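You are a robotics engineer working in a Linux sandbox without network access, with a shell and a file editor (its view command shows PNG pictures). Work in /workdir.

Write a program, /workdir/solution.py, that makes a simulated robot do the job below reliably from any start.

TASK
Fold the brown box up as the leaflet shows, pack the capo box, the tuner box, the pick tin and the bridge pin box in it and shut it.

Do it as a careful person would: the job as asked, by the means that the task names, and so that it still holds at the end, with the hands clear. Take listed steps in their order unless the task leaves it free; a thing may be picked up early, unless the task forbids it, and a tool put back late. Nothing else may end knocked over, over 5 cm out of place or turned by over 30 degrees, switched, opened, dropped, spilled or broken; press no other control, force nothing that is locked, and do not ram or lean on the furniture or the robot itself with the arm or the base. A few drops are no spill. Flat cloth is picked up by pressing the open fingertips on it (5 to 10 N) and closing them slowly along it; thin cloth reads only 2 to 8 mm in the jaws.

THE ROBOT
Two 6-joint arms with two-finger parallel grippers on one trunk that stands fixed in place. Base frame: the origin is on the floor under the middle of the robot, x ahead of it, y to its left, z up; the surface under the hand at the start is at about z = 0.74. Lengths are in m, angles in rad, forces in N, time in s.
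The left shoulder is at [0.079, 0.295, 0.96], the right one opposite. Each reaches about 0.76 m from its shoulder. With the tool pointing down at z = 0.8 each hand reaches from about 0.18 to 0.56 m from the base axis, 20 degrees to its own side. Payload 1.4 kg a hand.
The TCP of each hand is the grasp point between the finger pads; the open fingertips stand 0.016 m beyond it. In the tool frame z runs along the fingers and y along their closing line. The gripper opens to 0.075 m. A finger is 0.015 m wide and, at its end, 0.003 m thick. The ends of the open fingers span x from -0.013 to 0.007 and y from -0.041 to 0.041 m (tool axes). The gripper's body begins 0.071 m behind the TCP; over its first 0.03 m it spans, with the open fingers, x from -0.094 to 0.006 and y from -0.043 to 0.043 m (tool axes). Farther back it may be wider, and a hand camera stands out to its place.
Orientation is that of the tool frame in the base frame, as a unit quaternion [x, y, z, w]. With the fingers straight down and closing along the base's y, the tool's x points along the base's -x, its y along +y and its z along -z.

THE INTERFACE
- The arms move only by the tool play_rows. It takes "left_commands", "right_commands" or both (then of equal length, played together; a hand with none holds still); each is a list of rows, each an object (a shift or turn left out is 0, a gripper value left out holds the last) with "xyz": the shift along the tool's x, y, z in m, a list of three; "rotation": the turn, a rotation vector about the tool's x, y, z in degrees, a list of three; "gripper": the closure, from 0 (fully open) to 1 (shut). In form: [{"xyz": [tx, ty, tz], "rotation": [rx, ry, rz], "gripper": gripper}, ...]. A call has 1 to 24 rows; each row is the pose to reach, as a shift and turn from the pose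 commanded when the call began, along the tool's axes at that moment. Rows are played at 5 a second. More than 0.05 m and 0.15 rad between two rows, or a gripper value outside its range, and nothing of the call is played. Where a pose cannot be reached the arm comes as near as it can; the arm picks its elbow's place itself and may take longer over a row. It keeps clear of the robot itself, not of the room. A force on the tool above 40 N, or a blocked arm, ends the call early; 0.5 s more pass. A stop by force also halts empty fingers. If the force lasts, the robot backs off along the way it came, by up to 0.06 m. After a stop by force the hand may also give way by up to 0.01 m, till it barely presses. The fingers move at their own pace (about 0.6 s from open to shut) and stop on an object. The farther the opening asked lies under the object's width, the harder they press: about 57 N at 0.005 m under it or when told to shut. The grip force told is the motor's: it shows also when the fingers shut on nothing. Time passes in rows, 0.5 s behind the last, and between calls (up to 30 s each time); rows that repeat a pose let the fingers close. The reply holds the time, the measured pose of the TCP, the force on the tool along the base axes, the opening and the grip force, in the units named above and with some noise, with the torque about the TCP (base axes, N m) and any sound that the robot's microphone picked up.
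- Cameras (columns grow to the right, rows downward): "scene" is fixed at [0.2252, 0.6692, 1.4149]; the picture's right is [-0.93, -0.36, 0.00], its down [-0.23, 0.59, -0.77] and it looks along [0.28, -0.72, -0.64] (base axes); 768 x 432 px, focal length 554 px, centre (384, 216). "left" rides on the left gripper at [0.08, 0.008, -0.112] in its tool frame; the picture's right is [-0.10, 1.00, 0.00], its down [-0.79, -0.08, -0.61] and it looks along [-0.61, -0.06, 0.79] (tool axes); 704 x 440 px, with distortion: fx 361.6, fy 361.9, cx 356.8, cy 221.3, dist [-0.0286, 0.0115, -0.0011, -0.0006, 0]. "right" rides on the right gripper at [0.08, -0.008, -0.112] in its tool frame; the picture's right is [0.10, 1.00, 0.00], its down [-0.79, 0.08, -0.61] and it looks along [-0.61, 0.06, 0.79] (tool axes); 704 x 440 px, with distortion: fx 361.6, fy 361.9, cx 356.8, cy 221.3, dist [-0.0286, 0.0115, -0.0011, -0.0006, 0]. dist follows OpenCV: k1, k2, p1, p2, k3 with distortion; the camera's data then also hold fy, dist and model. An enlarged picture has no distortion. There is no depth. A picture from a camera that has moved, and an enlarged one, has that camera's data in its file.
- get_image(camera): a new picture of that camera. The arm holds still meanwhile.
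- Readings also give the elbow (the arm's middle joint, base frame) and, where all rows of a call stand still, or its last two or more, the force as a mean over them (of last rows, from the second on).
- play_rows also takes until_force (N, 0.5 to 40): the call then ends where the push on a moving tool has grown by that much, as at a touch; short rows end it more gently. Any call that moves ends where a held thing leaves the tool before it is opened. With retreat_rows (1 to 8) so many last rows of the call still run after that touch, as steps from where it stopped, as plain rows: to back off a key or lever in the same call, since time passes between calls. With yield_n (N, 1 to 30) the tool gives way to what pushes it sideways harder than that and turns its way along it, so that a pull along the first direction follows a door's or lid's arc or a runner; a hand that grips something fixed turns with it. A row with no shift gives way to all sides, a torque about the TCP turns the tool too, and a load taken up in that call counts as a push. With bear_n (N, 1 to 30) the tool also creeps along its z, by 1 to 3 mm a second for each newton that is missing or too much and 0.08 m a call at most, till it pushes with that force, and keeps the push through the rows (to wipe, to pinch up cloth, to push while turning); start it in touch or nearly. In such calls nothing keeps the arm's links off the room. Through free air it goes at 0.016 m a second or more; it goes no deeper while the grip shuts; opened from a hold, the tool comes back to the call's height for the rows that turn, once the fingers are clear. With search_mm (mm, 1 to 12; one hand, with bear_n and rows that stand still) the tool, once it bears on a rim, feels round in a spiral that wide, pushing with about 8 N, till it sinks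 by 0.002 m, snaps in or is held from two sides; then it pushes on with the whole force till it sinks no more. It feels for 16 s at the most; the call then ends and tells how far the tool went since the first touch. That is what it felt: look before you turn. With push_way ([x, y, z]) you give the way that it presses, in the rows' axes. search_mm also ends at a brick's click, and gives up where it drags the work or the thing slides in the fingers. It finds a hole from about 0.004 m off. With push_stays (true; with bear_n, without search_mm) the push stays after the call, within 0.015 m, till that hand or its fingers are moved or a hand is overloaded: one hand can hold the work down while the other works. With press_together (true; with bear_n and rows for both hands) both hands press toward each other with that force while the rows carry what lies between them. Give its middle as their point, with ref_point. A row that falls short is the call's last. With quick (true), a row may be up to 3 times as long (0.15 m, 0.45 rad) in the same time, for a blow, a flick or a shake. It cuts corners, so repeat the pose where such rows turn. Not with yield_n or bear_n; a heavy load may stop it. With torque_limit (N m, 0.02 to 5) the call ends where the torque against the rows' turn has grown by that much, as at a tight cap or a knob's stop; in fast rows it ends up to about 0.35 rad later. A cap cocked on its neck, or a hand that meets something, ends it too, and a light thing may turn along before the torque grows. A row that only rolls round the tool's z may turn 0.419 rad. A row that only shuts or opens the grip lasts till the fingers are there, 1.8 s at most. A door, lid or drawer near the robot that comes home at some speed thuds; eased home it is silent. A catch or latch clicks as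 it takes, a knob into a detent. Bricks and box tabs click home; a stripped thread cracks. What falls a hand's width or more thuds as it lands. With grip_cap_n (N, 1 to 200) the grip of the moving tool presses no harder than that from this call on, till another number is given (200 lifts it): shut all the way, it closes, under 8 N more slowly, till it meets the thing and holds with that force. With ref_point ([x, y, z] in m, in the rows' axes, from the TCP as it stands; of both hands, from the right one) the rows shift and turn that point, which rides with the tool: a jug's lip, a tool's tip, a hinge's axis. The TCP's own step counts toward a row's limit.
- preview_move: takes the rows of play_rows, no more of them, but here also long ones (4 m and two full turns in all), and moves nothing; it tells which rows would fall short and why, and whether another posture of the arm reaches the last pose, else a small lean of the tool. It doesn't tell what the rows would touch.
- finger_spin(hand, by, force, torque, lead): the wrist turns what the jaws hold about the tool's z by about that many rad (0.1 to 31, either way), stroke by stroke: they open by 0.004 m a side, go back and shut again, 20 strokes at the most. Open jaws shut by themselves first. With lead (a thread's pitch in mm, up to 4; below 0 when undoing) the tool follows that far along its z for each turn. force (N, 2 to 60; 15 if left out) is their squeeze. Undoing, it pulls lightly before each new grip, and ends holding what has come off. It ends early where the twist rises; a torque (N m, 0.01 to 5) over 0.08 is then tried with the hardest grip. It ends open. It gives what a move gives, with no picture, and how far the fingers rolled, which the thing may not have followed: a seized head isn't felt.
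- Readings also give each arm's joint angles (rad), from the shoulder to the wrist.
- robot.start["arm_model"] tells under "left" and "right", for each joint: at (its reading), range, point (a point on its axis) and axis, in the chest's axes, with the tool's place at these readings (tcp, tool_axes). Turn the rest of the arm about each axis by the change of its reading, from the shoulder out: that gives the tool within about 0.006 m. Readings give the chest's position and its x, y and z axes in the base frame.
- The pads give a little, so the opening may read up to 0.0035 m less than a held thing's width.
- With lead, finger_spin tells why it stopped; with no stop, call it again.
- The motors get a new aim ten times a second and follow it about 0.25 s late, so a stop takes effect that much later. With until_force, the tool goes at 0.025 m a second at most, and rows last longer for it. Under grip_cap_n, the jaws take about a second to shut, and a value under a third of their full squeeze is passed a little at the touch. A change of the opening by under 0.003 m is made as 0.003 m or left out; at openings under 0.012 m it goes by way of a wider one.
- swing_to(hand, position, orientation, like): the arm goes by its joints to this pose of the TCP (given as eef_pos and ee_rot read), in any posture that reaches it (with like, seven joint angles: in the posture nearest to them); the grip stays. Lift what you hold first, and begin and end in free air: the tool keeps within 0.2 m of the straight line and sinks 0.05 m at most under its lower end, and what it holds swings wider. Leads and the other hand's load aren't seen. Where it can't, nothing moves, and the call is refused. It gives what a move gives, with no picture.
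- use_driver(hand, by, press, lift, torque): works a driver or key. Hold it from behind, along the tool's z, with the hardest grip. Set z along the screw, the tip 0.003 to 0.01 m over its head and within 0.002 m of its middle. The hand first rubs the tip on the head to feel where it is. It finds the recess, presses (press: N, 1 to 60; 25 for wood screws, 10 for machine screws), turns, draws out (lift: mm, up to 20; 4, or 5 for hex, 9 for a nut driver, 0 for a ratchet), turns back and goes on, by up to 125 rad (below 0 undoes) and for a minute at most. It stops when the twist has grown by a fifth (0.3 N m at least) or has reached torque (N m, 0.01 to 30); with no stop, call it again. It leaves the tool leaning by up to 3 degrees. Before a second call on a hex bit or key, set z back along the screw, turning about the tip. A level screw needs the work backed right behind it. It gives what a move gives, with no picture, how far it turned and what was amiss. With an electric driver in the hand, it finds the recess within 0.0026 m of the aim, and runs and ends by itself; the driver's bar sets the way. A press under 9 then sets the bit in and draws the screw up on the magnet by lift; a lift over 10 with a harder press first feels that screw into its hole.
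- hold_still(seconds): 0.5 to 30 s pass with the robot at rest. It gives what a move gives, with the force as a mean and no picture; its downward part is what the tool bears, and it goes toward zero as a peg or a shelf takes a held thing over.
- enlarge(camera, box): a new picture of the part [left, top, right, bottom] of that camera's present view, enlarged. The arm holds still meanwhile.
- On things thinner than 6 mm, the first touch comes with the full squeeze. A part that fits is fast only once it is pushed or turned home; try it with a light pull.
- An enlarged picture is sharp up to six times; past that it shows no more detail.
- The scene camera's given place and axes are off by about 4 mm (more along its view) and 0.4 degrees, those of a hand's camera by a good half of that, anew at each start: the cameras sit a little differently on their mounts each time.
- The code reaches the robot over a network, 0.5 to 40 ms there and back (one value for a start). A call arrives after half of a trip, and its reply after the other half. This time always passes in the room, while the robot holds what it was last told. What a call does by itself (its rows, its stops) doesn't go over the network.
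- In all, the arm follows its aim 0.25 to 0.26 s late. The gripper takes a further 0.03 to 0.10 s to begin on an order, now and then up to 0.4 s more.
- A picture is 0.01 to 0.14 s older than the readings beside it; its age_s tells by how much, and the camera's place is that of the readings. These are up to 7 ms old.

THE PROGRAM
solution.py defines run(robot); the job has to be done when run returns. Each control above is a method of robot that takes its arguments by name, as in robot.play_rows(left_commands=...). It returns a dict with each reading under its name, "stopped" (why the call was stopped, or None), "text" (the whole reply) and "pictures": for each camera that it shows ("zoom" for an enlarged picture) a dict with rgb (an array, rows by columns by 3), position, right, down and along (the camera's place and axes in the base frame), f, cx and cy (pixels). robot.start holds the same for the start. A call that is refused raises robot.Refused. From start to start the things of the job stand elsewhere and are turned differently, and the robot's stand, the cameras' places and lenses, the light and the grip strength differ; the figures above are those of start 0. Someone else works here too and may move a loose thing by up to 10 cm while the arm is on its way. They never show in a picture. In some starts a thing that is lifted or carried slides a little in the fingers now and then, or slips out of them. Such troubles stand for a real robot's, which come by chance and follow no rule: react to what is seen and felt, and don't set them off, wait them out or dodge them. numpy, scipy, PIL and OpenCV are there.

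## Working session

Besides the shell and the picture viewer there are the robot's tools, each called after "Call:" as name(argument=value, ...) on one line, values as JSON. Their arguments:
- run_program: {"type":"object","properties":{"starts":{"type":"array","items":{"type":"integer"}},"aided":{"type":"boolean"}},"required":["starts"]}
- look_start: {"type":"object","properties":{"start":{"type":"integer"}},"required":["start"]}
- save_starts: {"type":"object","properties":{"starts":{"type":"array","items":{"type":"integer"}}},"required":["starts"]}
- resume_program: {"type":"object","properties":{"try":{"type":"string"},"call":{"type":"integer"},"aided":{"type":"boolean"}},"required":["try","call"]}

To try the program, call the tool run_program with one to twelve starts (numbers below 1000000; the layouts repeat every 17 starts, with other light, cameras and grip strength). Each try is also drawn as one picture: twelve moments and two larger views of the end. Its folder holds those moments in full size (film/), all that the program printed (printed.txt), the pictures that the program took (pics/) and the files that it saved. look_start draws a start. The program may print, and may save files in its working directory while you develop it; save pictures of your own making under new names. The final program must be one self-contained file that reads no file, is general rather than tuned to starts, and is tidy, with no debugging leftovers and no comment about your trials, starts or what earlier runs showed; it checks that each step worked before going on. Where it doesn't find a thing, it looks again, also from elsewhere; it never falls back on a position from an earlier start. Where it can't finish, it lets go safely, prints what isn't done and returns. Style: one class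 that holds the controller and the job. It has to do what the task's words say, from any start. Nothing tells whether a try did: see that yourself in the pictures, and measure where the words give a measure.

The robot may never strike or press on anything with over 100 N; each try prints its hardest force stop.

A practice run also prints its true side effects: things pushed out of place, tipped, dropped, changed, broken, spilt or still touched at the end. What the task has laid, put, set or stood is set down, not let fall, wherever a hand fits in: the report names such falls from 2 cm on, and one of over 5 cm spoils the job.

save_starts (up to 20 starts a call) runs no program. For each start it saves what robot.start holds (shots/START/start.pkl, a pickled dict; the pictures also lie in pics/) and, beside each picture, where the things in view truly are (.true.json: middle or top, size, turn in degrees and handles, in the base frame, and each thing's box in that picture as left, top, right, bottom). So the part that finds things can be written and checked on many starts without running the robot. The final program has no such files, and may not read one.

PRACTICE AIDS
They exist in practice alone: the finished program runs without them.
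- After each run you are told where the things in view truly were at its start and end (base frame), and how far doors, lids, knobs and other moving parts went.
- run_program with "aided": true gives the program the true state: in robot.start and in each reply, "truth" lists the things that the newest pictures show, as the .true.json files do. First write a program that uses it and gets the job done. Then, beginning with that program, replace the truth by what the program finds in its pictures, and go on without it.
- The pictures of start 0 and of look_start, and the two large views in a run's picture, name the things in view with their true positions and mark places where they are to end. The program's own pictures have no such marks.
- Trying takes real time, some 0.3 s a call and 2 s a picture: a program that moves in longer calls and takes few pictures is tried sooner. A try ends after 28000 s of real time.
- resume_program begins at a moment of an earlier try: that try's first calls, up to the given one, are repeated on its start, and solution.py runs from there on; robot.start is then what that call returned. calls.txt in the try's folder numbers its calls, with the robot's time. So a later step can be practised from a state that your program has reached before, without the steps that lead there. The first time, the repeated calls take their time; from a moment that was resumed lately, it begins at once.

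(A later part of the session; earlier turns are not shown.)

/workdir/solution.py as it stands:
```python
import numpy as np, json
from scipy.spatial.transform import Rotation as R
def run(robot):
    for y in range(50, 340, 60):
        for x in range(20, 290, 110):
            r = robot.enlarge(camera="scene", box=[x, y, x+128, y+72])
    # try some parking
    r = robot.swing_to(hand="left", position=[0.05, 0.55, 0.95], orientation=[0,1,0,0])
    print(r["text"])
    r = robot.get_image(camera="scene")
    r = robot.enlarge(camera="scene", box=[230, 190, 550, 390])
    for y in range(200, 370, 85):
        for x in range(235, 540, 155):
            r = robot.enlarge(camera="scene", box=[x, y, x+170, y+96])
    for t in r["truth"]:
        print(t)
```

Call:
run_program(starts=[0], aided=true)

```text
start 0: the program ran to its end; ended at 2 s after 22 calls; force stops 0; side effects: none; picture: runs/004_start0/film.png
truly, at the start (base frame, m): brown box middle [0.412, 0.05, 0.741], turned -84.0 degrees; capo box middle [0.492, 0.26, 0.749], turned -39.0 degrees; brown box inside top [0.414, 0.05, 0.743], turned -84.0 degrees; tuner box middle [0.325, -0.184, 0.749], turned -121.0 degrees; pick tin middle [0.646, 0.278, 0.748], turned -124.0 degrees; bridge pin box middle [0.654, -0.116, 0.748], turned 15.0 degrees; brown box left front ear middle [0.306, 0.148, 0.741], turned to -0.0 degrees (shut 90.0, open 0.0); brown box left side middle [0.4, 0.159, 0.741], turned to 0.0 degrees (shut 90.0, open 0.0); brown box left back ear middle [0.491, 0.169, 0.741], turned to 0.0 degrees (shut 90.0, open 0.0); brown box front wall middle [0.321, 0.04, 0.741], turned to -0.0 degrees (shut 90.0, open 0.0); patch lead middle [0.353, -0.4, 0.743]; power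 lead middle [0.353, -0.488, 0.743]; brown box wall top middle [0.295, 0.037, 0.741], turned to -0.0 degrees (shut 90.0, open 0.0); brown box inner wall middle [0.27, 0.034, 0.741], turned to 0.0 degrees (shut 90.0, open 0.0); power lead middle [0.353, -0.312, 0.743]; brown box back wall middle [0.503, 0.06, 0.741], turned to -0.0 degrees (shut 90.0, open 0.0)
truly, at the end (base frame, m): brown box middle [0.412, 0.05, 0.741], turned -84.0 degrees; capo box middle [0.492, 0.26, 0.749], turned -39.0 degrees; brown box inside top [0.414, 0.05, 0.743], turned -84.0 degrees; tuner box middle [0.325, -0.184, 0.749], turned -121.0 degrees; pick tin middle [0.646, 0.278, 0.748], turned -124.0 degrees; bridge pin box middle [0.654, -0.116, 0.748], turned 15.0 degrees; patch lead middle [0.353, -0.4, 0.743]; power lead middle [0.353, -0.488, 0.743]; power lead middle [0.353, -0.312, 0.743]; patch plug middle [0.47, -0.421, 0.747], turned -90.0 degrees; power plug middle [0.46, -0.467, 0.746], turned -90.0 degrees; patch plug middle [0.47, -0.379, 0.747], turned -90.0 degrees; power plug middle [0.46, -0.509, 0.746], turned -90.0 degrees; power plug middle [0.46, -0.333, 0.746], turned -90.0 degrees; power plug middle [0.46, -0.291, 0.746], turned -90.0 degrees; care case middle [0.387, 0.567, 0.756], turned -90.0 degrees
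truly, parts that move: brown box left front ear turns from 90 (shut) to 0 (open) degrees: -0 at the start, -0 to -0 on the way, -0 at the end; brown box left side turns from 90 (shut) to 0 (open) degrees: 0 at the start, 0 to 0 on the way, 0 at the end; brown box left back ear turns from 90 (shut) to 0 (open) degrees: 0 at the start, 0 to 0 on the way, 0 at the end; brown box front wall turns from 90 (shut) to 0 (open) degrees: -0 at the start, -0 to -0 on the way, -0 at the end; brown box wall top turns from 90 (shut) to 0 (open) degrees: -0 at the start, -0 to -0 on the way, -0 at the end; brown box inner wall turns from 90 (shut) to 0 (open) degrees: 0 at the start, 0 to 0 on the way, 0 at the end; brown box back wall turns from 90 (shut) to 0 (open) degrees: -0 at the start, -0 to -0 on the way, -0 at the end
, 1.576, -0.468]
right_elbow: [0.1029, -0.3221, 1.2229]
chest position: [-0.0001, -0.0001, 0.96]
chest axes: [[1.0, 0.0001, 0.0], [-0.0001, 1.0, 0.0], [0.0, 0.0, 1.0]]
{'name': 'brown box', 'centre': [0.412, 0.05, 0.741], 'size': [0.173, 0.138, 0.003], 'yaw': -84.0, 'tilt': 0, 'foot_top_z': [0.74, 0.743]}
{'name': 'capo box', 'centre': [0.492, 0.26, 0.749], 'size': [0.072, 0.036, 0.018], 'yaw': -39.0, 'tilt': 0, 'foot_top_z': [0.74, 0.758]}
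{'name': 'brown box inside', 'top': [0.414, 0.05, 0.743], 'size': [0.146, 0.101], 'yaw': -84.0}
{'name': 'tuner box', 'centre': [0.325, -0.184, 0.749], 'size': [0.062, 0.04, 0.018], 'yaw': -121.0, 'tilt': 0, 'foot_top_z': [0.74, 0.758]}
{'name': 'pick tin', 'centre': [0.646, 0.278, 0.748], 'size': [0.055, 0.04, 0.016], 'yaw': -124.0, 'tilt': 0, 'foot_top_z': [0.74, 0.756]}
{'name': 'bridge pin box', 'centre': [0.654, -0.116, 0.748], 'size': [0.05, 0.036, 0.016], 'yaw': 15.0, 'tilt': 0, 'foot_top_z': [0.74, 0.756]}
{'name': 'patch lead', 'centre': [0.353, -0.4, 0.743], 'corners': [[0.283, -0.383, 0.742], [0.283, -0.417, 0.742], [0.439, -0.421, 0.747], [0.439, -0.379, 0.747]], 'top_z': 0.747}
{'name': 'power lead', 'centre': [0.353, -0.488, 0.743], 'corners': [[0.283, -0.471, 0.742], [0.283, -0.505, 0.742], [0.439, -0.509, 0.746], [0.439, -0.467, 0.746]], 'top_z': 0.746}
{'name': 'power lead', 'centre': [0.353, -0.312, 0.743], 'corners': [[0.283, -0.295, 0.742], [0.283, -0.329, 0.742], [0.439, -0.333, 0.746], [0.439, -0.291, 0.746]], 'top_z': 0.746}
{'name': 'patch plug', 'centre': [0.47, -0.421, 0.747], 'size': [0.014, 0.014, 0.066], 'yaw': -90.0, 'tilt': 90, 'foot_top_z': [0.74, 0.754]}
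{'name': 'power plug', 'centre': [0.46, -0.467, 0.746], 'size': [0.012, 0.012, 0.046], 'yaw': -90.0, 'tilt': 90, 'foot_top_z': [0.74, 0.752]}
{'name': 'patch plug', 'centre': [0.47, -0.379, 0.747], 'size': [0.014, 0.014, 0.066], 'yaw': -90.0, 'tilt': 90, 'foot_top_z': [0.74, 0.754]}
{'name': 'power plug', 'centre': [0.46, -0.509, 0.746], 'size': [0.012, 0.012, 0.046], 'yaw': -90.0, 'tilt': 90, 'foot_top_z': [0.74, 0.752]}
{'name': 'power plug', 'centre': [0.46, -0.333, 0.746], 'size': [0.012, 0.012, 0.046], 'yaw': -90.0, 'tilt': 90, 'foot_top_z': [0.74, 0.752]}
{'name': 'power plug', 'centre': [0.46, -0.291, 0.746], 'size': [0.012, 0.012, 0.046], 'yaw': -90.0, 'tilt': 90, 'foot_top_z': [0.74, 0.752]}
{'name': 'care case', 'centre': [0.387, 0.567, 0.756], 'size': [0.32, 0.194, 0.032], 'yaw': -90.0, 'tilt': 0, 'foot_top_z': [0.74, 0.772]}
```

```bash
cd /workdir && mkdir -p tools tmp && ls runs/004_start0/pics | tr '\n' ' ' && cat > tools/leaf.py <<'EOF'
import cv2, json, numpy as np, glob
d='runs/004_start0/pics/'
s=json.load(open(d+'000_scene.json'))
# leaflet corners in the scene picture
src=np.float32([[20,186],[197,55],[289,186],[172,340]])
W,H=1600,1200
Hm=cv2.getPerspectiveTransform(np.float32([[0,0],[W,0],[W,H],[0,H]]),src)
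out=np.zeros((H,W,3),np.uint8)
for i in range(1,16):
    z=json.load(open(d+'%03d_zoom.json'%i)); im=cv2.imread(d+'%03d_zoom.png'%i)
    k=z['f']/s['f']
    A=np.array([[k,0,z['cx']-k*s['cx']],[0,k,z['cy']-k*s['cy']],[0,0,1]])
    w=cv2.warpPerspective(im,A@Hm,(W,H),flags=cv2.WARP_INVERSE_MAP|cv2.INTER_CUBIC)
    m=cv2.warpPerspective(np.ones(im.shape[:2],np.uint8),A@Hm,(W,H),flags=cv2.WARP_INVERSE_MAP|cv2.INTER_NEAREST)
    m=cv2.erode(m,np.ones((7,7),np.uint8))
    out[m>0]=w[m>0]
cv2.imwrite('tmp/leaf.png',out)
EOF
python3 tools/leaf.py
```

```text
000_left.json 000_left.png 000_right.json 000_right.png 000_scene.json 000_scene.png 001_zoom.json 001_zoom.png 002_zoom.json 002_zoom.png 003_zoom.json 003_zoom.png 004_zoom.json 004_zoom.png 005_zoom.json 005_zoom.png 006_zoom.json 006_zoom.png 007_zoom.json 007_zoom.png 008_zoom.json 008_zoom.png 009_zoom.json 009_zoom.png 010_zoom.json 010_zoom.png 011_zoom.json 011_zoom.png 012_zoom.json 012_zoom.png 013_zoom.json 013_zoom.png 014_zoom.json 014_zoom.png 015_zoom.json 015_zoom.png 017_scene.json 017_scene.png 018_zoom.json 018_zoom.png 019_zoom.json 019_zoom.png 020_zoom.json 020_zoom.png 021_zoom.json 021_zoom.png 022_zoom.json 022_zoom.png 
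```

View /workdir/tmp/leaf.png

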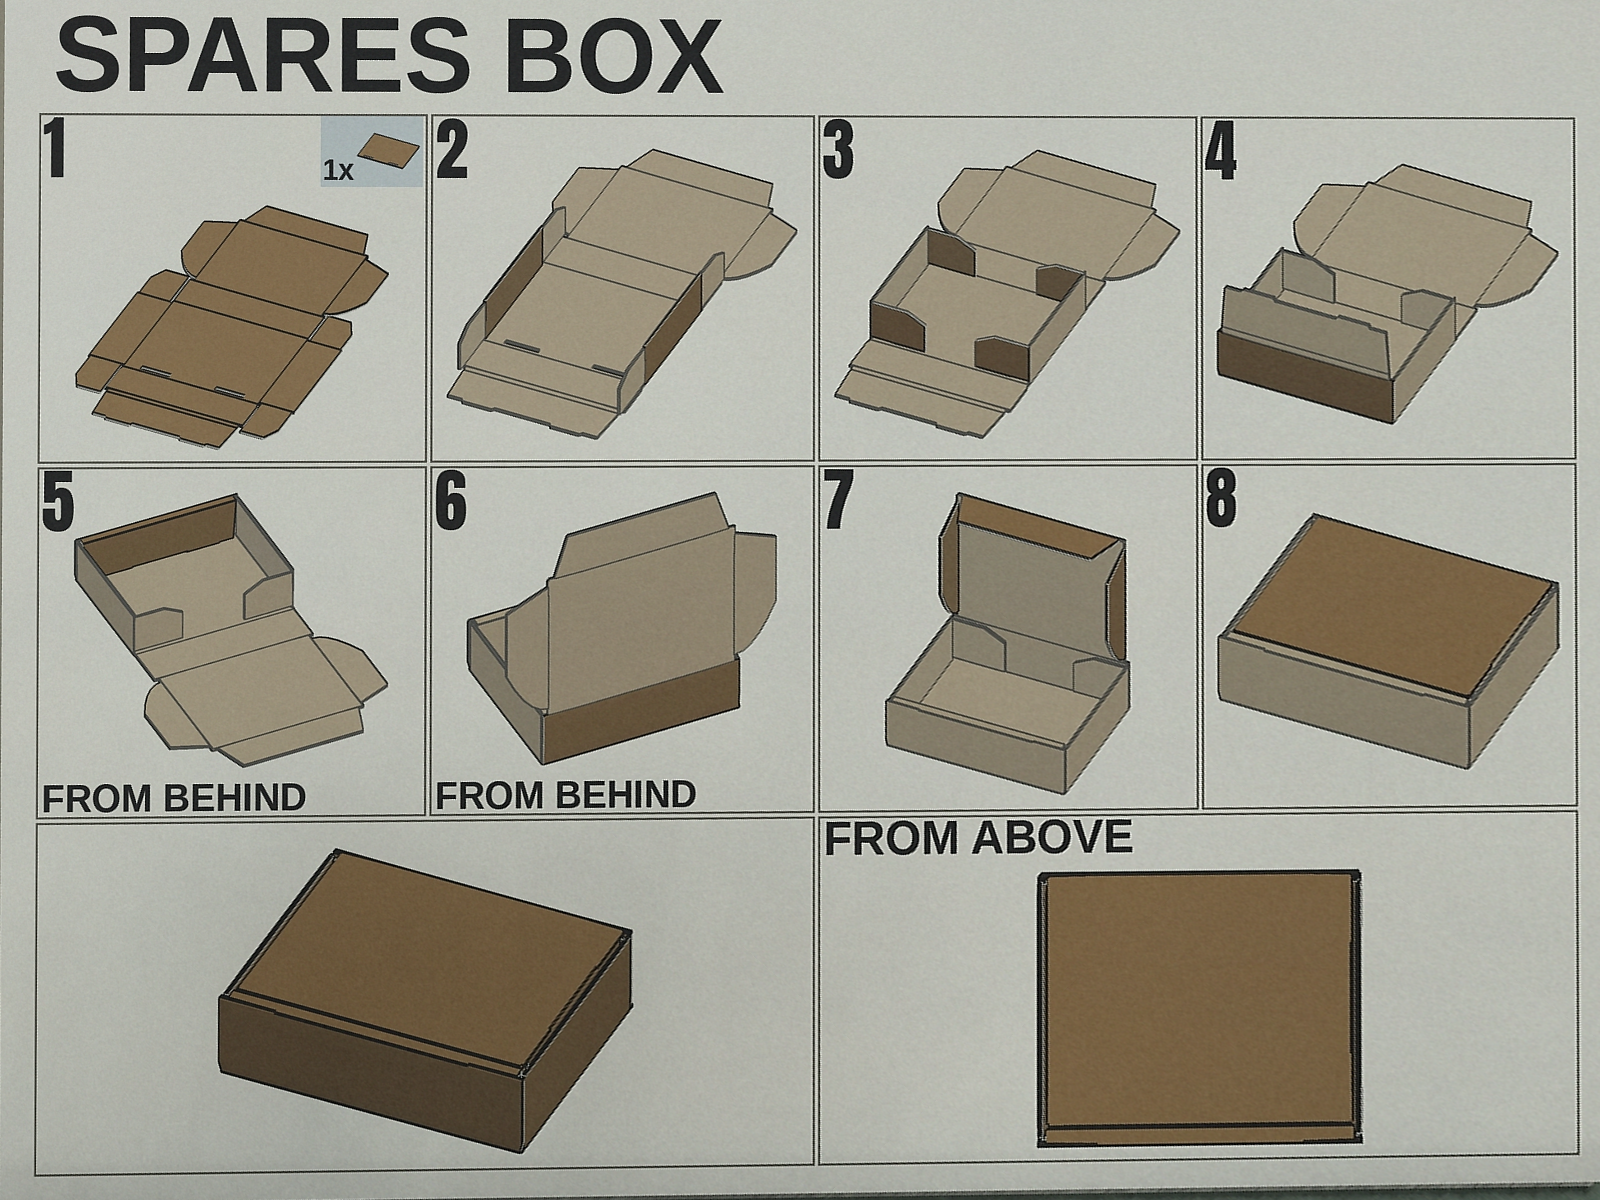

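View /workdir/runs/004_start0/pics/017_scene.png

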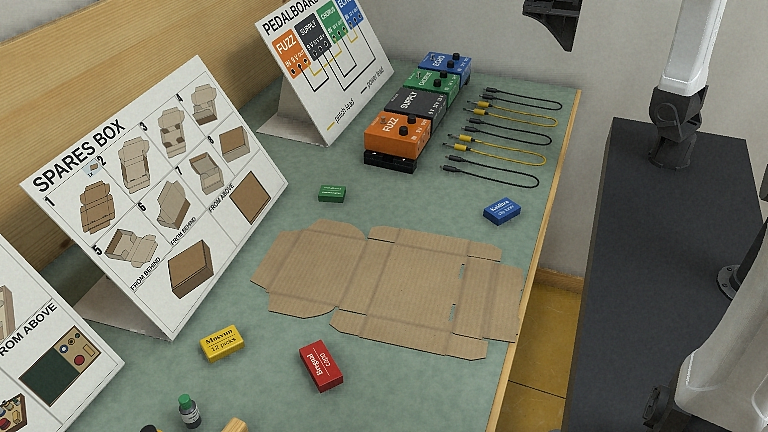

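```bash
cd /workdir && cat > tools/top.py <<'EOF'
import cv2, json, numpy as np, sys
def proj(c,P):
    d=P-np.array(c['position'])
    x=d@np.array(c['right']); y=d@np.array(c['down']); z=d@np.array(c['along'])
    x=x/z;y=y/z
    if c.get('dist') is not None:
        k1,k2,p1,p2,k3=c['dist']; r2=x*x+y*y; f=1+k1*r2+k2*r2*r2+k3*r2**3
        x,y=x*f+2*p1*x*y+p2*(r2+2*x*x), y*f+p1*(r2+2*y*y)+2*p2*x*y
    return np.stack([c['cx']+c['f']*x,c['cy']+c.get('fy',c['f'])*y],-1)
if __name__=='__main__':
    d='runs/004_start0/pics/'
    s=0.0003
    us=np.arange(-0.19,0.30,s); vs=np.arange(0.15,-0.15,-s)
    U,V=np.meshgrid(us,vs)
    a=np.radians(6.3)
    P=np.stack([0.412+U*np.cos(a)-V*np.sin(a),0.05+U*np.sin(a)+V*np.cos(a),np.full_like(U,0.743)],-1)
    out=np.zeros(U.shape+(3,),np.uint8)
    for n in ['018','019','020','021','022']:
        c=json.load(open(d+n+'_zoom.json')); im=cv2.imread(d+n+'_zoom.png')
        q=proj(c,P).astype(np.float32)
        w=cv2.remap(im,q[...,0]-.5,q[...,1]-.5,cv2.INTER_CUBIC)
        m=(q[...,0]>3)&(q[...,0]<im.shape[1]-3)&(q[...,1]>3)&(q[...,1]<im.shape[0]-3)
        out[m]=w[m]
    for u in range(-180,300,20):
        x=int((u/1000-us[0])/s); cv2.line(out,(x,0),(x,12),(0,0,255),1); cv2.putText(out,str(u),(x-12,25),0,0.4,(0,0,255))
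    for v in range(-140,150,20):
        y=int((vs[0]-v/1000)/s); cv2.line(out,(0,y),(12,y),(0,0,255),1); cv2.putText(out,str(v),(14,y+4),0,0.4,(0,0,255))
    cv2.imwrite('tmp/top.png',out)
EOF
python3 tools/top.py
python3 - <<'EOF'
import json
for i in range(17):
    t=json.load(open(f'/workdir/shots/{i}/pics/000_scene.true.json'))['things']
    print(i, [(x['name'],x.get('centre',[0,0])[:2],x.get('yaw'),x.get('size') if i<4 else '') for x in t if x['name'] in('brown box','capo box','tuner box','pick tin','bridge pin box')])
EOF
```

```text
0 [('brown box', [0.412, 0.05], -84.0, [0.173, 0.138, 0.003]), ('capo box', [0.492, 0.26], -39.0, [0.072, 0.036, 0.018]), ('tuner box', [0.325, -0.184], -121.0, [0.062, 0.04, 0.018]), ('pick tin', [0.646, 0.278], -124.0, [0.055, 0.04, 0.016]), ('bridge pin box', [0.654, -0.116], 15.0, [0.05, 0.036, 0.016])]
1 [('brown box', [0.463, 0.014], -99.0, [0.173, 0.138, 0.003]), ('capo box', [0.412, 0.232], -27.0, [0.072, 0.036, 0.018]), ('tuner box', [0.37, -0.255], 92.0, [0.062, 0.04, 0.018]), ('pick tin', [0.611, 0.182], -154.0, [0.055, 0.04, 0.016]), ('bridge pin box', [0.57, -0.189], -2.0, [0.05, 0.036, 0.016])]
2 [('brown box', [0.346, 0.003], -83.0, [0.173, 0.138, 0.003]), ('capo box', [0.338, 0.235], -43.0, [0.072, 0.036, 0.018]), ('tuner box', [0.463, -0.219], -173.0, [0.062, 0.04, 0.018]), ('pick tin', [0.497, 0.215], -40.0, [0.055, 0.04, 0.016]), ('bridge pin box', [0.541, -0.212], -83.0, [0.05, 0.036, 0.016])]
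3 [('brown box', [0.424, 0.08], -80.0, [0.173, 0.138, 0.003]), ('capo box', [0.275, 0.27], 171.0, [0.072, 0.036, 0.018]), ('tuner box', [0.459, -0.15], 166.0, [0.062, 0.04, 0.018]), ('pick tin', [0.374, 0.27], 146.0, [0.055, 0.04, 0.016]), ('bridge pin box', [0.34, -0.145], -74.0, [0.05, 0.036, 0.016])]
4 [('brown box', [0.331, 0.044], -97.0, ''), ('capo box', [0.36, 0.24], 56.0, ''), ('tuner box', [0.347, -0.192], 51.0, ''), ('pick tin', [0.51, 0.216], 73.0, ''), ('bridge pin box', [0.484, -0.191], -86.0, '')]
5 [('brown box', [0.425, 0.002], -89.0, ''), ('capo box', [0.453, 0.193], -90.0, ''), ('tuner box', [0.411, -0.316], 5.0, ''), ('pick tin', [0.238, 0.211], 145.0, ''), ('bridge pin box', [0.415, -0.203], 52.0, '')]
6 [('brown box', [0.39, -0.003], -98.0, ''), ('capo box', [0.272, 0.23], 118.0, ''), ('tuner box', [0.324, -0.281], 13.0, ''), ('pick tin', [0.458, 0.201], 67.0, ''), ('bridge pin box', [0.443, -0.197], -74.0, '')]
7 [('brown box', [0.432, 0.007], -76.0, ''), ('capo box', [0.38, 0.234], 122.0, ''), ('tuner box', [0.301, -0.233], -83.0, ''), ('pick tin', [0.501, 0.218], -35.0, ''), ('bridge pin box', [0.485, -0.235], 132.0, '')]
8 [('brown box', [0.301, 0.048], -100.0, ''), ('capo box', [0.296, 0.251], 150.0, ''), ('tuner box', [0.324, -0.208], -77.0, ''), ('pick tin', [0.354, 0.349], 167.0, ''), ('bridge pin box', [0.409, -0.165], 94.0, '')]
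9 [('brown box', [0.429, -0.022], -71.0, ''), ('capo box', [0.341, 0.178], 91.0, ''), ('tuner box', [0.573, -0.189], -138.0, ''), ('pick tin', [0.458, 0.199], 88.0, ''), ('bridge pin box', [0.299, -0.22], -154.0, '')]
10 [('brown box', [0.343, -0.073], -74.0, ''), ('capo box', [0.481, 0.219], 140.0, ''), ('tuner box', [0.532, -0.276], -126.0, ''), ('pick tin', [0.328, 0.165], 83.0, ''), ('bridge pin box', [0.356, -0.279], 49.0, '')]
11 [('brown box', [0.366, -0.052], -80.0, ''), ('capo box', [0.281, 0.149], 98.0, ''), ('tuner box', [0.563, -0.176], 177.0, ''), ('pick tin', [0.574, 0.168], 11.0, ''), ('bridge pin box', [0.342, -0.324], 126.0, '')]
12 [('brown box', [0.356, -0.105], -104.0, ''), ('capo box', [0.281, 0.127], 48.0, ''), ('tuner box', [0.546, -0.325], -154.0, ''), ('pick tin', [0.37, 0.141], 20.0, ''), ('bridge pin box', [0.361, -0.372], -145.0, '')]
13 [('brown box', [0.42, -0.018], -93.0, ''), ('capo box', [0.454, 0.197], -116.0, ''), ('tuner box', [0.366, -0.22], -70.0, ''), ('pick tin', [0.272, 0.278], -90.0, ''), ('bridge pin box', [0.573, -0.241], 158.0, '')]
14 [('brown box', [0.381, -0.081], -95.0, ''), ('capo box', [0.286, 0.107], 12.0, ''), ('tuner box', [0.384, -0.309], -147.0, ''), ('pick tin', [0.459, 0.148], 17.0, ''), ('bridge pin box', [0.586, -0.276], 151.0, '')]
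15 [('brown box', [0.355, -0.131], -77.0, ''), ('capo box', [0.262, 0.133], -15.0, ''), ('tuner box', [0.512, -0.297], -10.0, ''), ('pick tin', [0.43, 0.118], -121.0, ''), ('bridge pin box', [0.431, -0.319], -94.0, '')]
16 [('brown box', [0.365, -0.007], -110.0, ''), ('capo box', [0.275, 0.288], -57.0, ''), ('tuner box', [0.254, -0.183], 90.0, ''), ('pick tin', [0.292, 0.203], -23.0, ''), ('bridge pin box', [0.359, -0.271], 155.0, '')]
```

View /workdir/tmp/top.png

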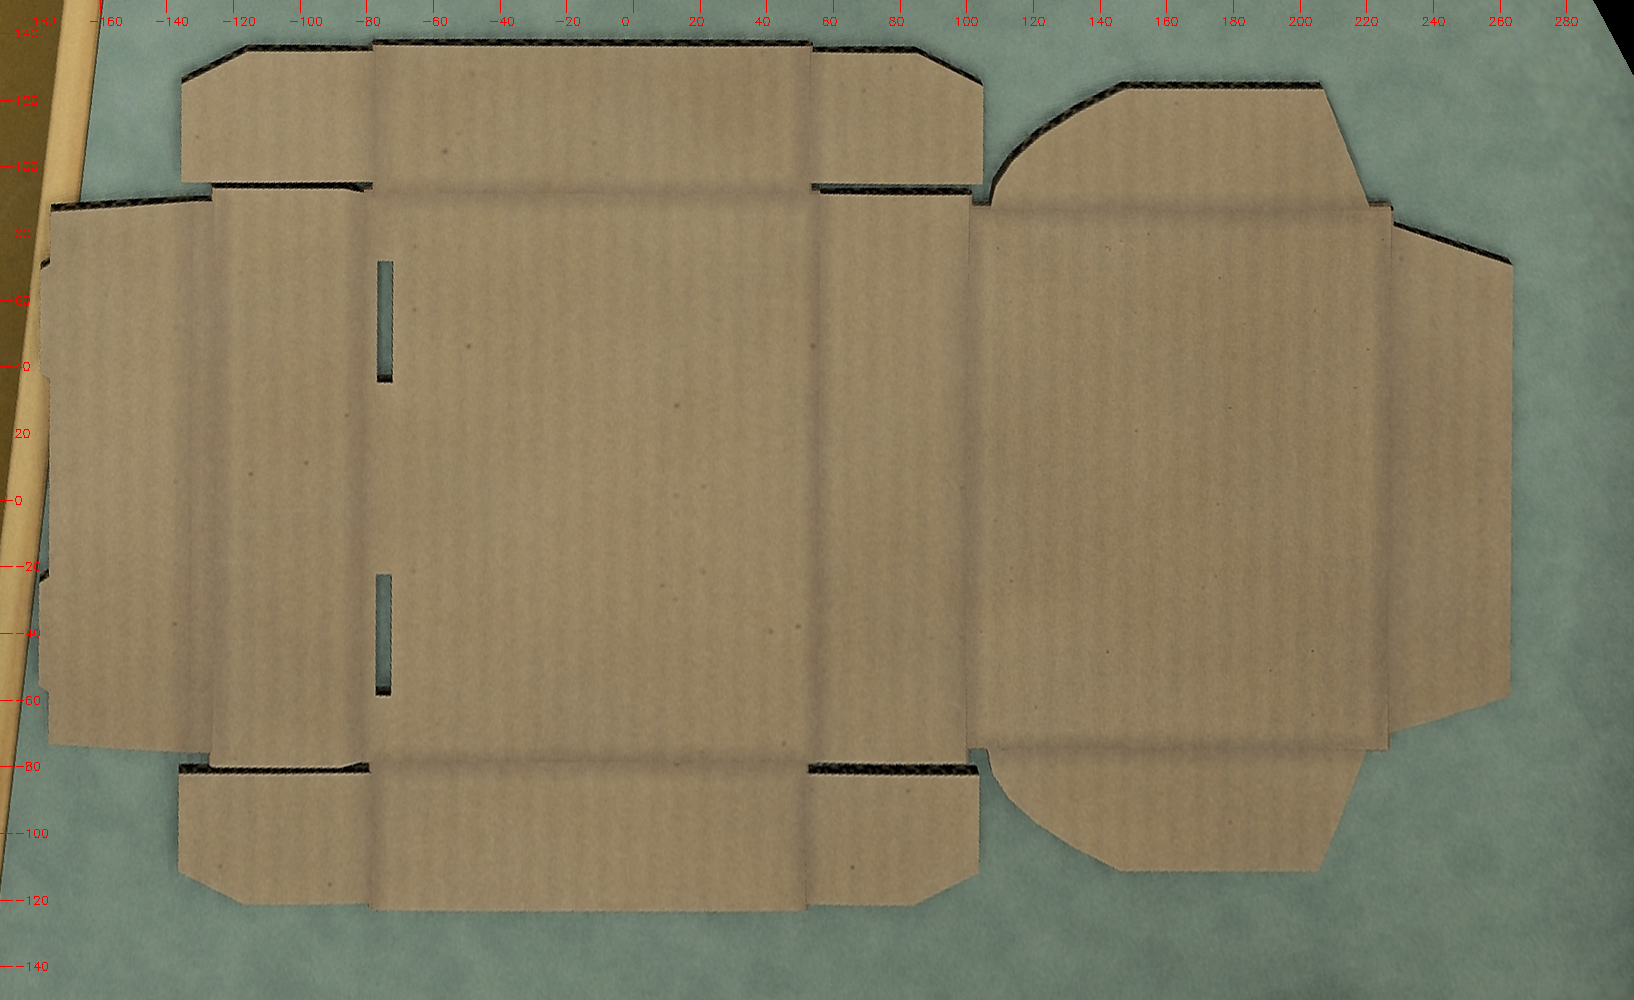

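```bash
cd /workdir && python3 - <<'EOF'
import cv2, numpy as np, pickle
ims=[]
for i in range(1,17):
    im=cv2.imread(f'shots/{i}/pics/000_scene.png'); im=cv2.resize(im,(512,288),interpolation=cv2.INTER_AREA)
    cv2.putText(im,str(i),(5,25),0,0.9,(0,0,255),2); ims.append(im)
    d=pickle.load(open(f'shots/{i}/start.pkl','rb'))
    s=d['pictures']['scene']
    print(i,s['position'],s['along'],s['f'],d['left_eef_pos'],d['right_eef_pos'],d['chest position'], d['pictures']['left']['f'])
cv2.imwrite('tmp/all.png',np.vstack([np.hstack(ims[k:k+4]) for k in range(0,16,4)]))
EOF
```

```text
1 [0.1021 0.606  1.3658] [ 0.4544 -0.6374 -0.6223] 593.5 [0.3073, 0.1329, 0.9509] [0.2647, -0.4636, 1.002] [-0.0, 0.0002, 0.9597] 361.6
2 [0.1883 0.8938 1.5841] [ 0.2287 -0.7271 -0.6473] 593.5 [0.3556, 0.1722, 0.9513] [0.2635, -0.461, 0.9853] [0.0, -0.0001, 0.9599] 361.6
3 [0.293  0.6349 1.4322] [ 0.1726 -0.6658 -0.7259] 523.2 [0.3271, 0.2221, 0.9506] [0.3614, -0.4742, 0.9512] [0.0001, -0.0001, 0.9599] 361.6
4 [0.1121 0.6955 1.3369] [ 0.3354 -0.7426 -0.5796] 593.5 [0.3595, 0.1642, 0.9511] [0.324, -0.0866, 0.9507] [-0.0, -0.0001, 0.96] 361.6
5 [0.2297 0.4645 1.5929] [ 0.1939 -0.5331 -0.8235] 443.3 [0.2544, 0.096, 1.0166] [0.2576, -0.4738, 1.0158] [0.0002, -0.0, 0.9599] 361.6
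6 [ 0.2894 -0.6632  1.542 ] [ 0.1203  0.6366 -0.7617] 593.5 [0.2608, 0.0757, 1.0021] [0.2515, -0.1043, 1.0119] [-0.0001, 0.0001, 0.9598] 361.6
7 [0.3497 0.5715 1.5848] [ 0.1029 -0.6038 -0.7905] 523.1 [0.3724, 0.198, 0.9517] [0.3609, -0.1568, 0.9514] [0.0, -0.0001, 0.9601] 361.6
8 [0.2642 0.7521 1.3945] [ 0.1896 -0.7256 -0.6615] 537.5 [0.3573, 0.2242, 0.9906] [0.2681, -0.0577, 0.9503] [-0.0001, 0.0001, 0.9601] 361.6
9 [0.2406 0.1936 1.8801] [ 0.0685 -0.163  -0.9843] 358.4 [0.3307, 0.5137, 0.9501] [0.3473, -0.186, 0.9514] [0.0001, -0.0001, 0.9599] 361.6
10 [0.2908 0.5619 1.4869] [ 0.1732 -0.674  -0.7182] 488.8 [0.3119, 0.1169, 0.9849] [0.2918, -0.1595, 0.9741] [0.0001, -0.0, 0.9599] 361.6
11 [ 0.0819 -0.7708  1.3302] [ 0.3072  0.7803 -0.5448] 586.2 [0.3095, 0.1245, 0.9937] [0.3479, -0.2332, 1.0043] [0.0002, 0.0002, 0.9599] 361.6
12 [ 0.1444 -0.7626  1.461 ] [ 0.2911  0.6558 -0.6965] 593.5 [0.273, 0.0221, 0.9523] [0.2827, -0.2749, 0.9493] [0.0002, 0.0, 0.9599] 361.6
13 [ 0.2146 -0.6348  1.3705] [ 0.2487  0.7313 -0.6351] 588.5 [0.2656, 0.4591, 1.0114] [0.3071, -0.1299, 0.951] [0.0, 0.0001, 0.96] 361.6
14 [-0.0502  0.4314  1.6582] [ 0.487  -0.3995 -0.7767] 586.7 [0.3626, 0.4667, 0.9516] [0.3413, -0.1958, 0.9715] [-0.0001, 0.0, 0.9598] 361.6
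15 [ 0.5211 -0.8234  1.361 ] [-0.0896  0.8025 -0.5899] 593.5 [0.2726, 0.0254, 0.9522] [0.2729, -0.1923, 1.0222] [-0.0001, -0.0001, 0.96] 361.6
16 [ 0.2258 -0.7026  1.3715] [ 0.1375  0.7573 -0.6385] 593.5 [0.2529, 0.0972, 1.006] [0.3097, -0.1194, 0.951] [0.0001, 0.0, 0.9598] 361.6
```

View /workdir/tmp/all.png

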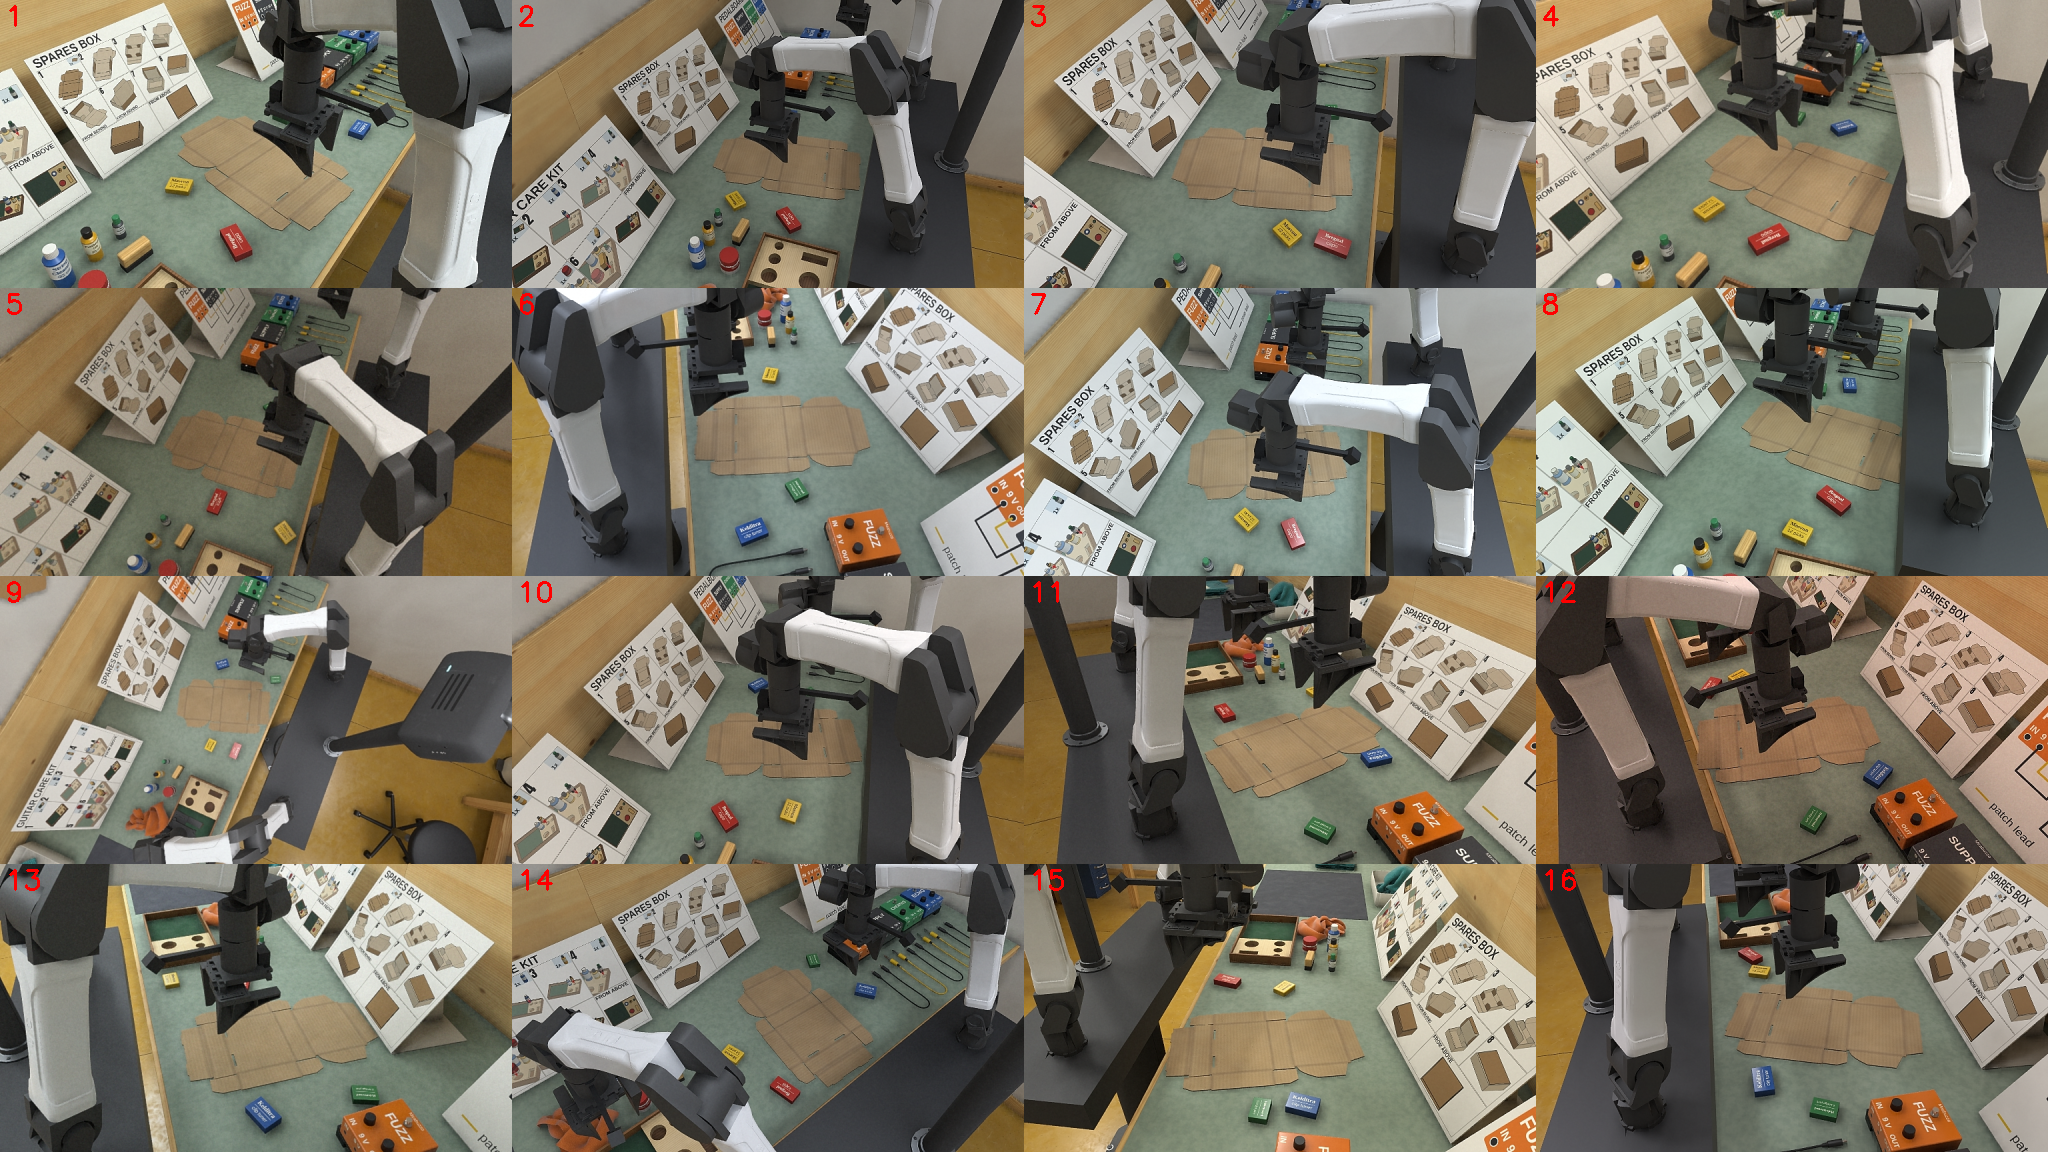

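```bash
cd /workdir && pip list 2>/dev/null | head -40; which gcc g++ cc; python3 - <<'EOF'
import pickle, numpy as np
from scipy.spatial.transform import Rotation as R
np.set_printoptions(precision=4,suppress=True,linewidth=150)
def fk(m,q):
    Rm=np.eye(3); p=np.zeros(3); pts=[];axs=[]
    for i in range(7):
        a=np.array(m['axis'][i]); c=np.array(m['point'][i])
        pts.append(Rm@c+p); axs.append(Rm@a)
        if np.linalg.norm(a)<.5: continue
        r=R.from_rotvec(a/np.linalg.norm(a)*(q[i]-m['at'][i])).as_matrix()
        p=p+Rm@(c-r@c); Rm=Rm@r
    return Rm@np.array(m['tcp'])+p, Rm@np.array(m['tool_axes']).T, np.array(pts), np.array(axs)
for s in [0,5,9]:
  d=pickle.load(open(f'shots/{s}/start.pkl','rb'))
  for h in ['left','right']:
    p,r,pts,axs=fk(d['arm_model'][h],[0,0,0,np.pi/2,np.pi/2,np.pi/2,0])
    print(s,h,p,r.T.ravel());
    if s==0: print(np.hstack([pts,axs]))
EOF
```

```text
0 left [0.281  0.3    0.0837] [-1.      0.     -0.     -0.      1.0001 -0.0001 -0.     -0.     -1.    ]
[[ 0.06    0.3    -0.0409  0.      0.     -1.    ]
 [ 0.08    0.3     0.      0.      1.0001  0.    ]
 [ 0.08    0.3     0.      0.      0.      0.    ]
 [ 0.08    0.3     0.264   0.      1.0001 -0.    ]
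 [ 0.325   0.2999  0.324   0.      1.0001 -0.    ]
 [ 0.3644  0.3     0.25    1.     -0.      0.    ]
 [ 0.325   0.3     0.2147  0.      0.      1.    ]]
0 right [ 0.2811 -0.3     0.0837] [-1.     -0.0001 -0.0002 -0.0001  1.     -0.      0.0001  0.     -1.    ]
[[ 0.06   -0.3    -0.0409  0.      0.      1.    ]
 [ 0.08   -0.3     0.     -0.0001  1.      0.    ]
 [ 0.08   -0.3     0.      0.      0.      0.    ]
 [ 0.08   -0.3     0.264  -0.0001  1.     -0.    ]
 [ 0.325  -0.3     0.324  -0.0001  1.     -0.    ]
 [ 0.3645 -0.3     0.25   -1.     -0.0001 -0.0001]
 [ 0.325  -0.3     0.2147  0.0001  0.     -1.    ]]
5 left [0.281  0.3001 0.0837] [-1.      0.      0.0001  0.0001  1.      0.0001 -0.0001  0.0001 -1.    ]
5 right [ 0.281  -0.3     0.0836] [-1.     -0.      0.0002 -0.      1.     -0.0001 -0.0002 -0.     -1.    ]
9 left [0.281  0.3    0.0837] [-1.      0.0001 -0.0001  0.0001  1.      0.0001 -0.      0.0001 -1.    ]
9 right [ 0.281  -0.3     0.0837] [-1.     -0.0001  0.0002 -0.      1.      0.     -0.0001 -0.     -1.    ]which: no gcc in (/usr/local/sbin:/usr/local/bin:/usr/sbin:/usr/bin:/sbin:/bin)
which: no g++ in (/usr/local/sbin:/usr/local/bin:/usr/sbin:/usr/bin:/sbin:/bin)
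which: no cc in (/usr/local/sbin:/usr/local/bin:/usr/sbin:/usr/bin:/sbin:/bin)
```

```bash
cd /workdir && mkdir -p src && cat > src/base.py <<'EOF'
import numpy as np
import cv2
from scipy.spatial.transform import Rotation

SIDE = {"left": 1, "right": -1}
DOWN = np.diag([-1.0, 1.0, -1.0])
LIMITS = np.array([[-2.583, 3.019], [-1.536, 2.059], [0.035, 3.054], [-1.536, 1.536], [0.035, 3.107], [-2.059, 2.059]])


def rot(axis, deg):
    return Rotation.from_rotvec(np.radians(deg) * np.eye(3)["xyz".index(axis)]).as_matrix()


def pose(p=(0, 0, 0), r=np.eye(3)):
    t = np.eye(4)
    t[:3, :3], t[:3, 3] = r, p
    return t


def inv(t):
    return pose(-t[:3, :3].T @ t[:3, 3], t[:3, :3].T)


def carry(t, pts):
    return np.asarray(pts, float) @ t[:3, :3].T + t[:3, 3]


def rotvec(r):
    return Rotation.from_matrix(r).as_rotvec()


def unit(v):
    v = np.asarray(v, float)
    return v / np.linalg.norm(v)


def blend(a, b, s):
    r = a[:3, :3] @ Rotation.from_rotvec(s * rotvec(a[:3, :3].T @ b[:3, :3])).as_matrix()
    return pose(a[:3, 3] + s * (b[:3, 3] - a[:3, 3]), r)


def aim(z, x):
    """Tool axes with the fingers along z and the camera's side as near to x as can be."""
    z = unit(z)
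    y = unit(np.cross(z, x))
    return np.column_stack([np.cross(y, z), y, z])


def links(hand, q):
    """Frames of the arm's links (upper arm, forearm, wrist, hand, tool) for its six joint angles."""
    s, d = SIDE[hand], np.degrees(q)
    upper = pose((0.06, 0.3 * s, 0.96), rot("z", -s * d[0])) @ pose((0.02, 0, 0), rot("y", d[1]))
    fore = upper @ pose((0, 0, 0.264), rot("y", d[2] - 90))
    wrist = fore @ pose((0.245, 0, 0.06), rot("y", d[3] - 90))
    palm = wrist @ pose((0, 0, -0.074), rot("x", s * (d[4] - 90)))
    tool = palm @ pose(r=rot("z", s * d[5])) @ pose((-0.044, 0, -0.1663), DOWN)
    return upper, fore, wrist, palm, tool


def joints_for(hand, t):
    """Joint angles for a tool pose and the least margin (rad) to a limit; below 0 it is out of reach."""
    s = SIDE[hand]
    w = carry(t, (-0.044, 0, -0.1663)) - (0.06, 0.3 * s, 0.96)
    az = np.arctan2(w[1], w[0])
    m = rot("z", -np.degrees(az)) @ t[:3, :3] @ DOWN
    pitch, yaw, roll = np.arctan2(m[0, 2], m[2, 2]), -np.arcsin(np.clip(m[1, 2], -1, 1)), np.arctan2(m[1, 0], m[1, 1])
    x, z = np.hypot(w[0], w[1]) - 0.02 + 0.074 * np.sin(pitch), w[2] + 0.074 * np.cos(pitch)
    a, b, d = 0.264, np.hypot(0.245, 0.06), np.hypot(x, z)
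    c = (d * d - a * a - b * b) / (2 * a * b)
    bend = np.arccos(np.clip(c, -1, 1))
    shoulder = np.arctan2(x, z) - np.arctan2(b * np.sin(bend), a + b * np.cos(bend))
    elbow = bend + np.arctan2(0.06, 0.245)
    q = np.array([-s * az, shoulder, elbow, pitch + np.pi - shoulder - elbow, np.pi / 2 + s * yaw, s * roll])
    margin = min((q - LIMITS[:, 0]).min(), (LIMITS[:, 1] - q).min(), 5 * (a + b - 0.012 - d))
    return q, margin
EOF
cat > src/dev0.py <<'EOF'

class Arms:
    def __init__(self, robot):
        self.robot = robot
        self.last = robot.start
        self.cmd = {h: self.read(h) for h in SIDE}

    def read(self, hand):
        return pose(self.last[hand + "_eef_pos"], Rotation.from_quat(self.last[hand + "_ee_rot"]).as_matrix())

    def q(self, hand):
        return np.delete(np.array(self.last[hand + "_joint angles"]), 2)

    def swing(self, hand, t):
        q, m = joints_for(hand, t)
        if m < 0: print("swing out of reach", hand, q.round(2), m)
        self.last = self.robot.swing_to(hand=hand, position=t[:3, 3].tolist(), orientation=Rotation.from_matrix(t[:3, :3]).as_quat().tolist(), like=np.insert(q, 2, 0).tolist())
        self.cmd[hand] = t.copy()

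    def move(self, paths, step=0.02, grip=None, rest=0, turn=0.12, **options):
        paths = {h: [self.cmd[h]] + (list(p) if isinstance(p, list) else [p]) for h, p in paths.items()}
        legs = max(len(p) for p in paths.values())
        paths = {h: p + [p[-1]] * (legs - len(p)) for h, p in paths.items()}
        rows = {h: [] for h in paths}
        for i in range(legs - 1):
            n = 1
            for p in paths.values():
                d = inv(p[i]) @ p[i + 1]
                n = max(n, int(np.ceil(max(np.linalg.norm(d[:3, 3]) / step, np.linalg.norm(rotvec(d[:3, :3])) / turn) - 1e-6)))
            for h, p in paths.items():
                rows[h] += [blend(p[i], p[i + 1], (k + 1) / n) for k in range(n)]
        for h in rows:
            rows[h] += [rows[h][-1]] * rest
            m = min(joints_for(h, t)[1] for t in rows[h])
            if m < 0: print("  !! out of reach", h, round(m, 3))
        for i in range(0, len(next(iter(rows.values()))), 24):
            call = {}
            for h in rows:
                ds = [inv(self.cmd[h]) @ t for t in rows[h][i:i + 24]]
                call[h + "_commands"] = [{"xyz": d[:3, 3].tolist(), "rotation": np.degrees(rotvec(d[:3, :3])).tolist()} for d in ds]
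                if grip and h in grip:
                    for row in call[h + "_commands"]:
                        row["gripper"] = grip[h]
                self.cmd[h] = rows[h][i:i + 24][-1]
            self.last = self.robot.play_rows(**call, **options)
            if self.last["stopped"]:
                print("  stopped:", self.last["stopped"])
                for h in rows:
                    self.cmd[h] = self.read(h)
                return False
        return True

    def err(self, hand):
        a, b = self.cmd[hand], self.read(hand)
        return "pos %s err %s mm rot %s deg dq %s F %s" % ((b[:3, 3] * 1000).round(1), ((b[:3, 3] - a[:3, 3]) * 1000).round(1), np.degrees(rotvec(b[:3, :3] @ a[:3, :3].T)).round(1), np.degrees(self.q(hand) - joints_for(hand, a)[0]).round(1), self.last[hand + "_force"])
EOF
cat > tools/mk.sh <<'EOF'
#!/bin/bash
cd /workdir/src; cat "$@" > ../solution.py; python3 -m py_compile ../solution.py && echo built
EOF
chmod +x tools/mk.sh
python3 - <<'EOF'
import sys; sys.path.insert(0,'/workdir/src')
from base import *
import pickle
np.set_printoptions(precision=4,suppress=True,linewidth=150)
d=pickle.load(open('/workdir/shots/0/start.pkl','rb'))
for h in SIDE:
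    q=np.delete(d['arm_model'][h]['at'],2); t=links(h,q)[-1]
    print(t[:3,3],d['arm_model'][h]['tcp'],joints_for(h,t),q)
    q=np.array([.3,.5,1.4,.7,1.1,-.8]); print(joints_for(h,links(h,q)[-1]))
# reach map: tool pointing down/tilted outward, at table height
for tilt in [-20,-10,0,10,20,30,45,60]:
    for roll in [0,90]:
        ok=[r for r in np.arange(0.05,0.8,0.01) if joints_for('left',pose((0.06+r,0.3,0.756),rot('y',-tilt)@rot('z',roll)@DOWN))[1]>0]
        print(tilt,roll,round(min(ok),2),round(max(ok),2),end=' | ')
    print()
EOF
```

```text
[0.3309 0.2179 0.9502] [0.3309, 0.2179, -0.0097] (array([0.2609, 0.2056, 1.7151, 1.2172, 1.5809, 0.256 ]), np.float64(0.31881000000000004)) [0.2609 0.2056 1.7151 1.2172 1.5809 0.256 ]
(array([ 0.3,  0.5,  1.4,  0.7,  1.1, -0.8]), np.float64(0.3617612581824692))
[ 0.2809 -0.4376  1.0086] [0.281, -0.4376, 0.0486] (array([-0.4772,  0.1066,  1.6003,  1.4357,  1.5764, -0.4684]), np.float64(0.10029000000000043)) [-0.4772  0.1066  1.6003  1.4357  1.5764 -0.4684]
(array([ 0.3,  0.5,  1.4,  0.7,  1.1, -0.8]), np.float64(0.3617612581824692))
-20 0 0.05 0.4 | -20 90 0.05 0.43 | 
-10 0 0.05 0.43 | -10 90 0.05 0.47 | 
0 0 0.06 0.47 | 0 90 0.09 0.52 | 
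10 0 0.1 0.52 | 10 90 0.13 0.56 | 
20 0 0.14 0.56 | 20 90 0.18 0.6 | 
30 0 0.19 0.6 | 30 90 0.22 0.64 | 
45 0 0.25 0.66 | 45 90 0.05 0.69 | 
60 0 0.32 0.7 | 60 90 0.08 0.72 | 
```

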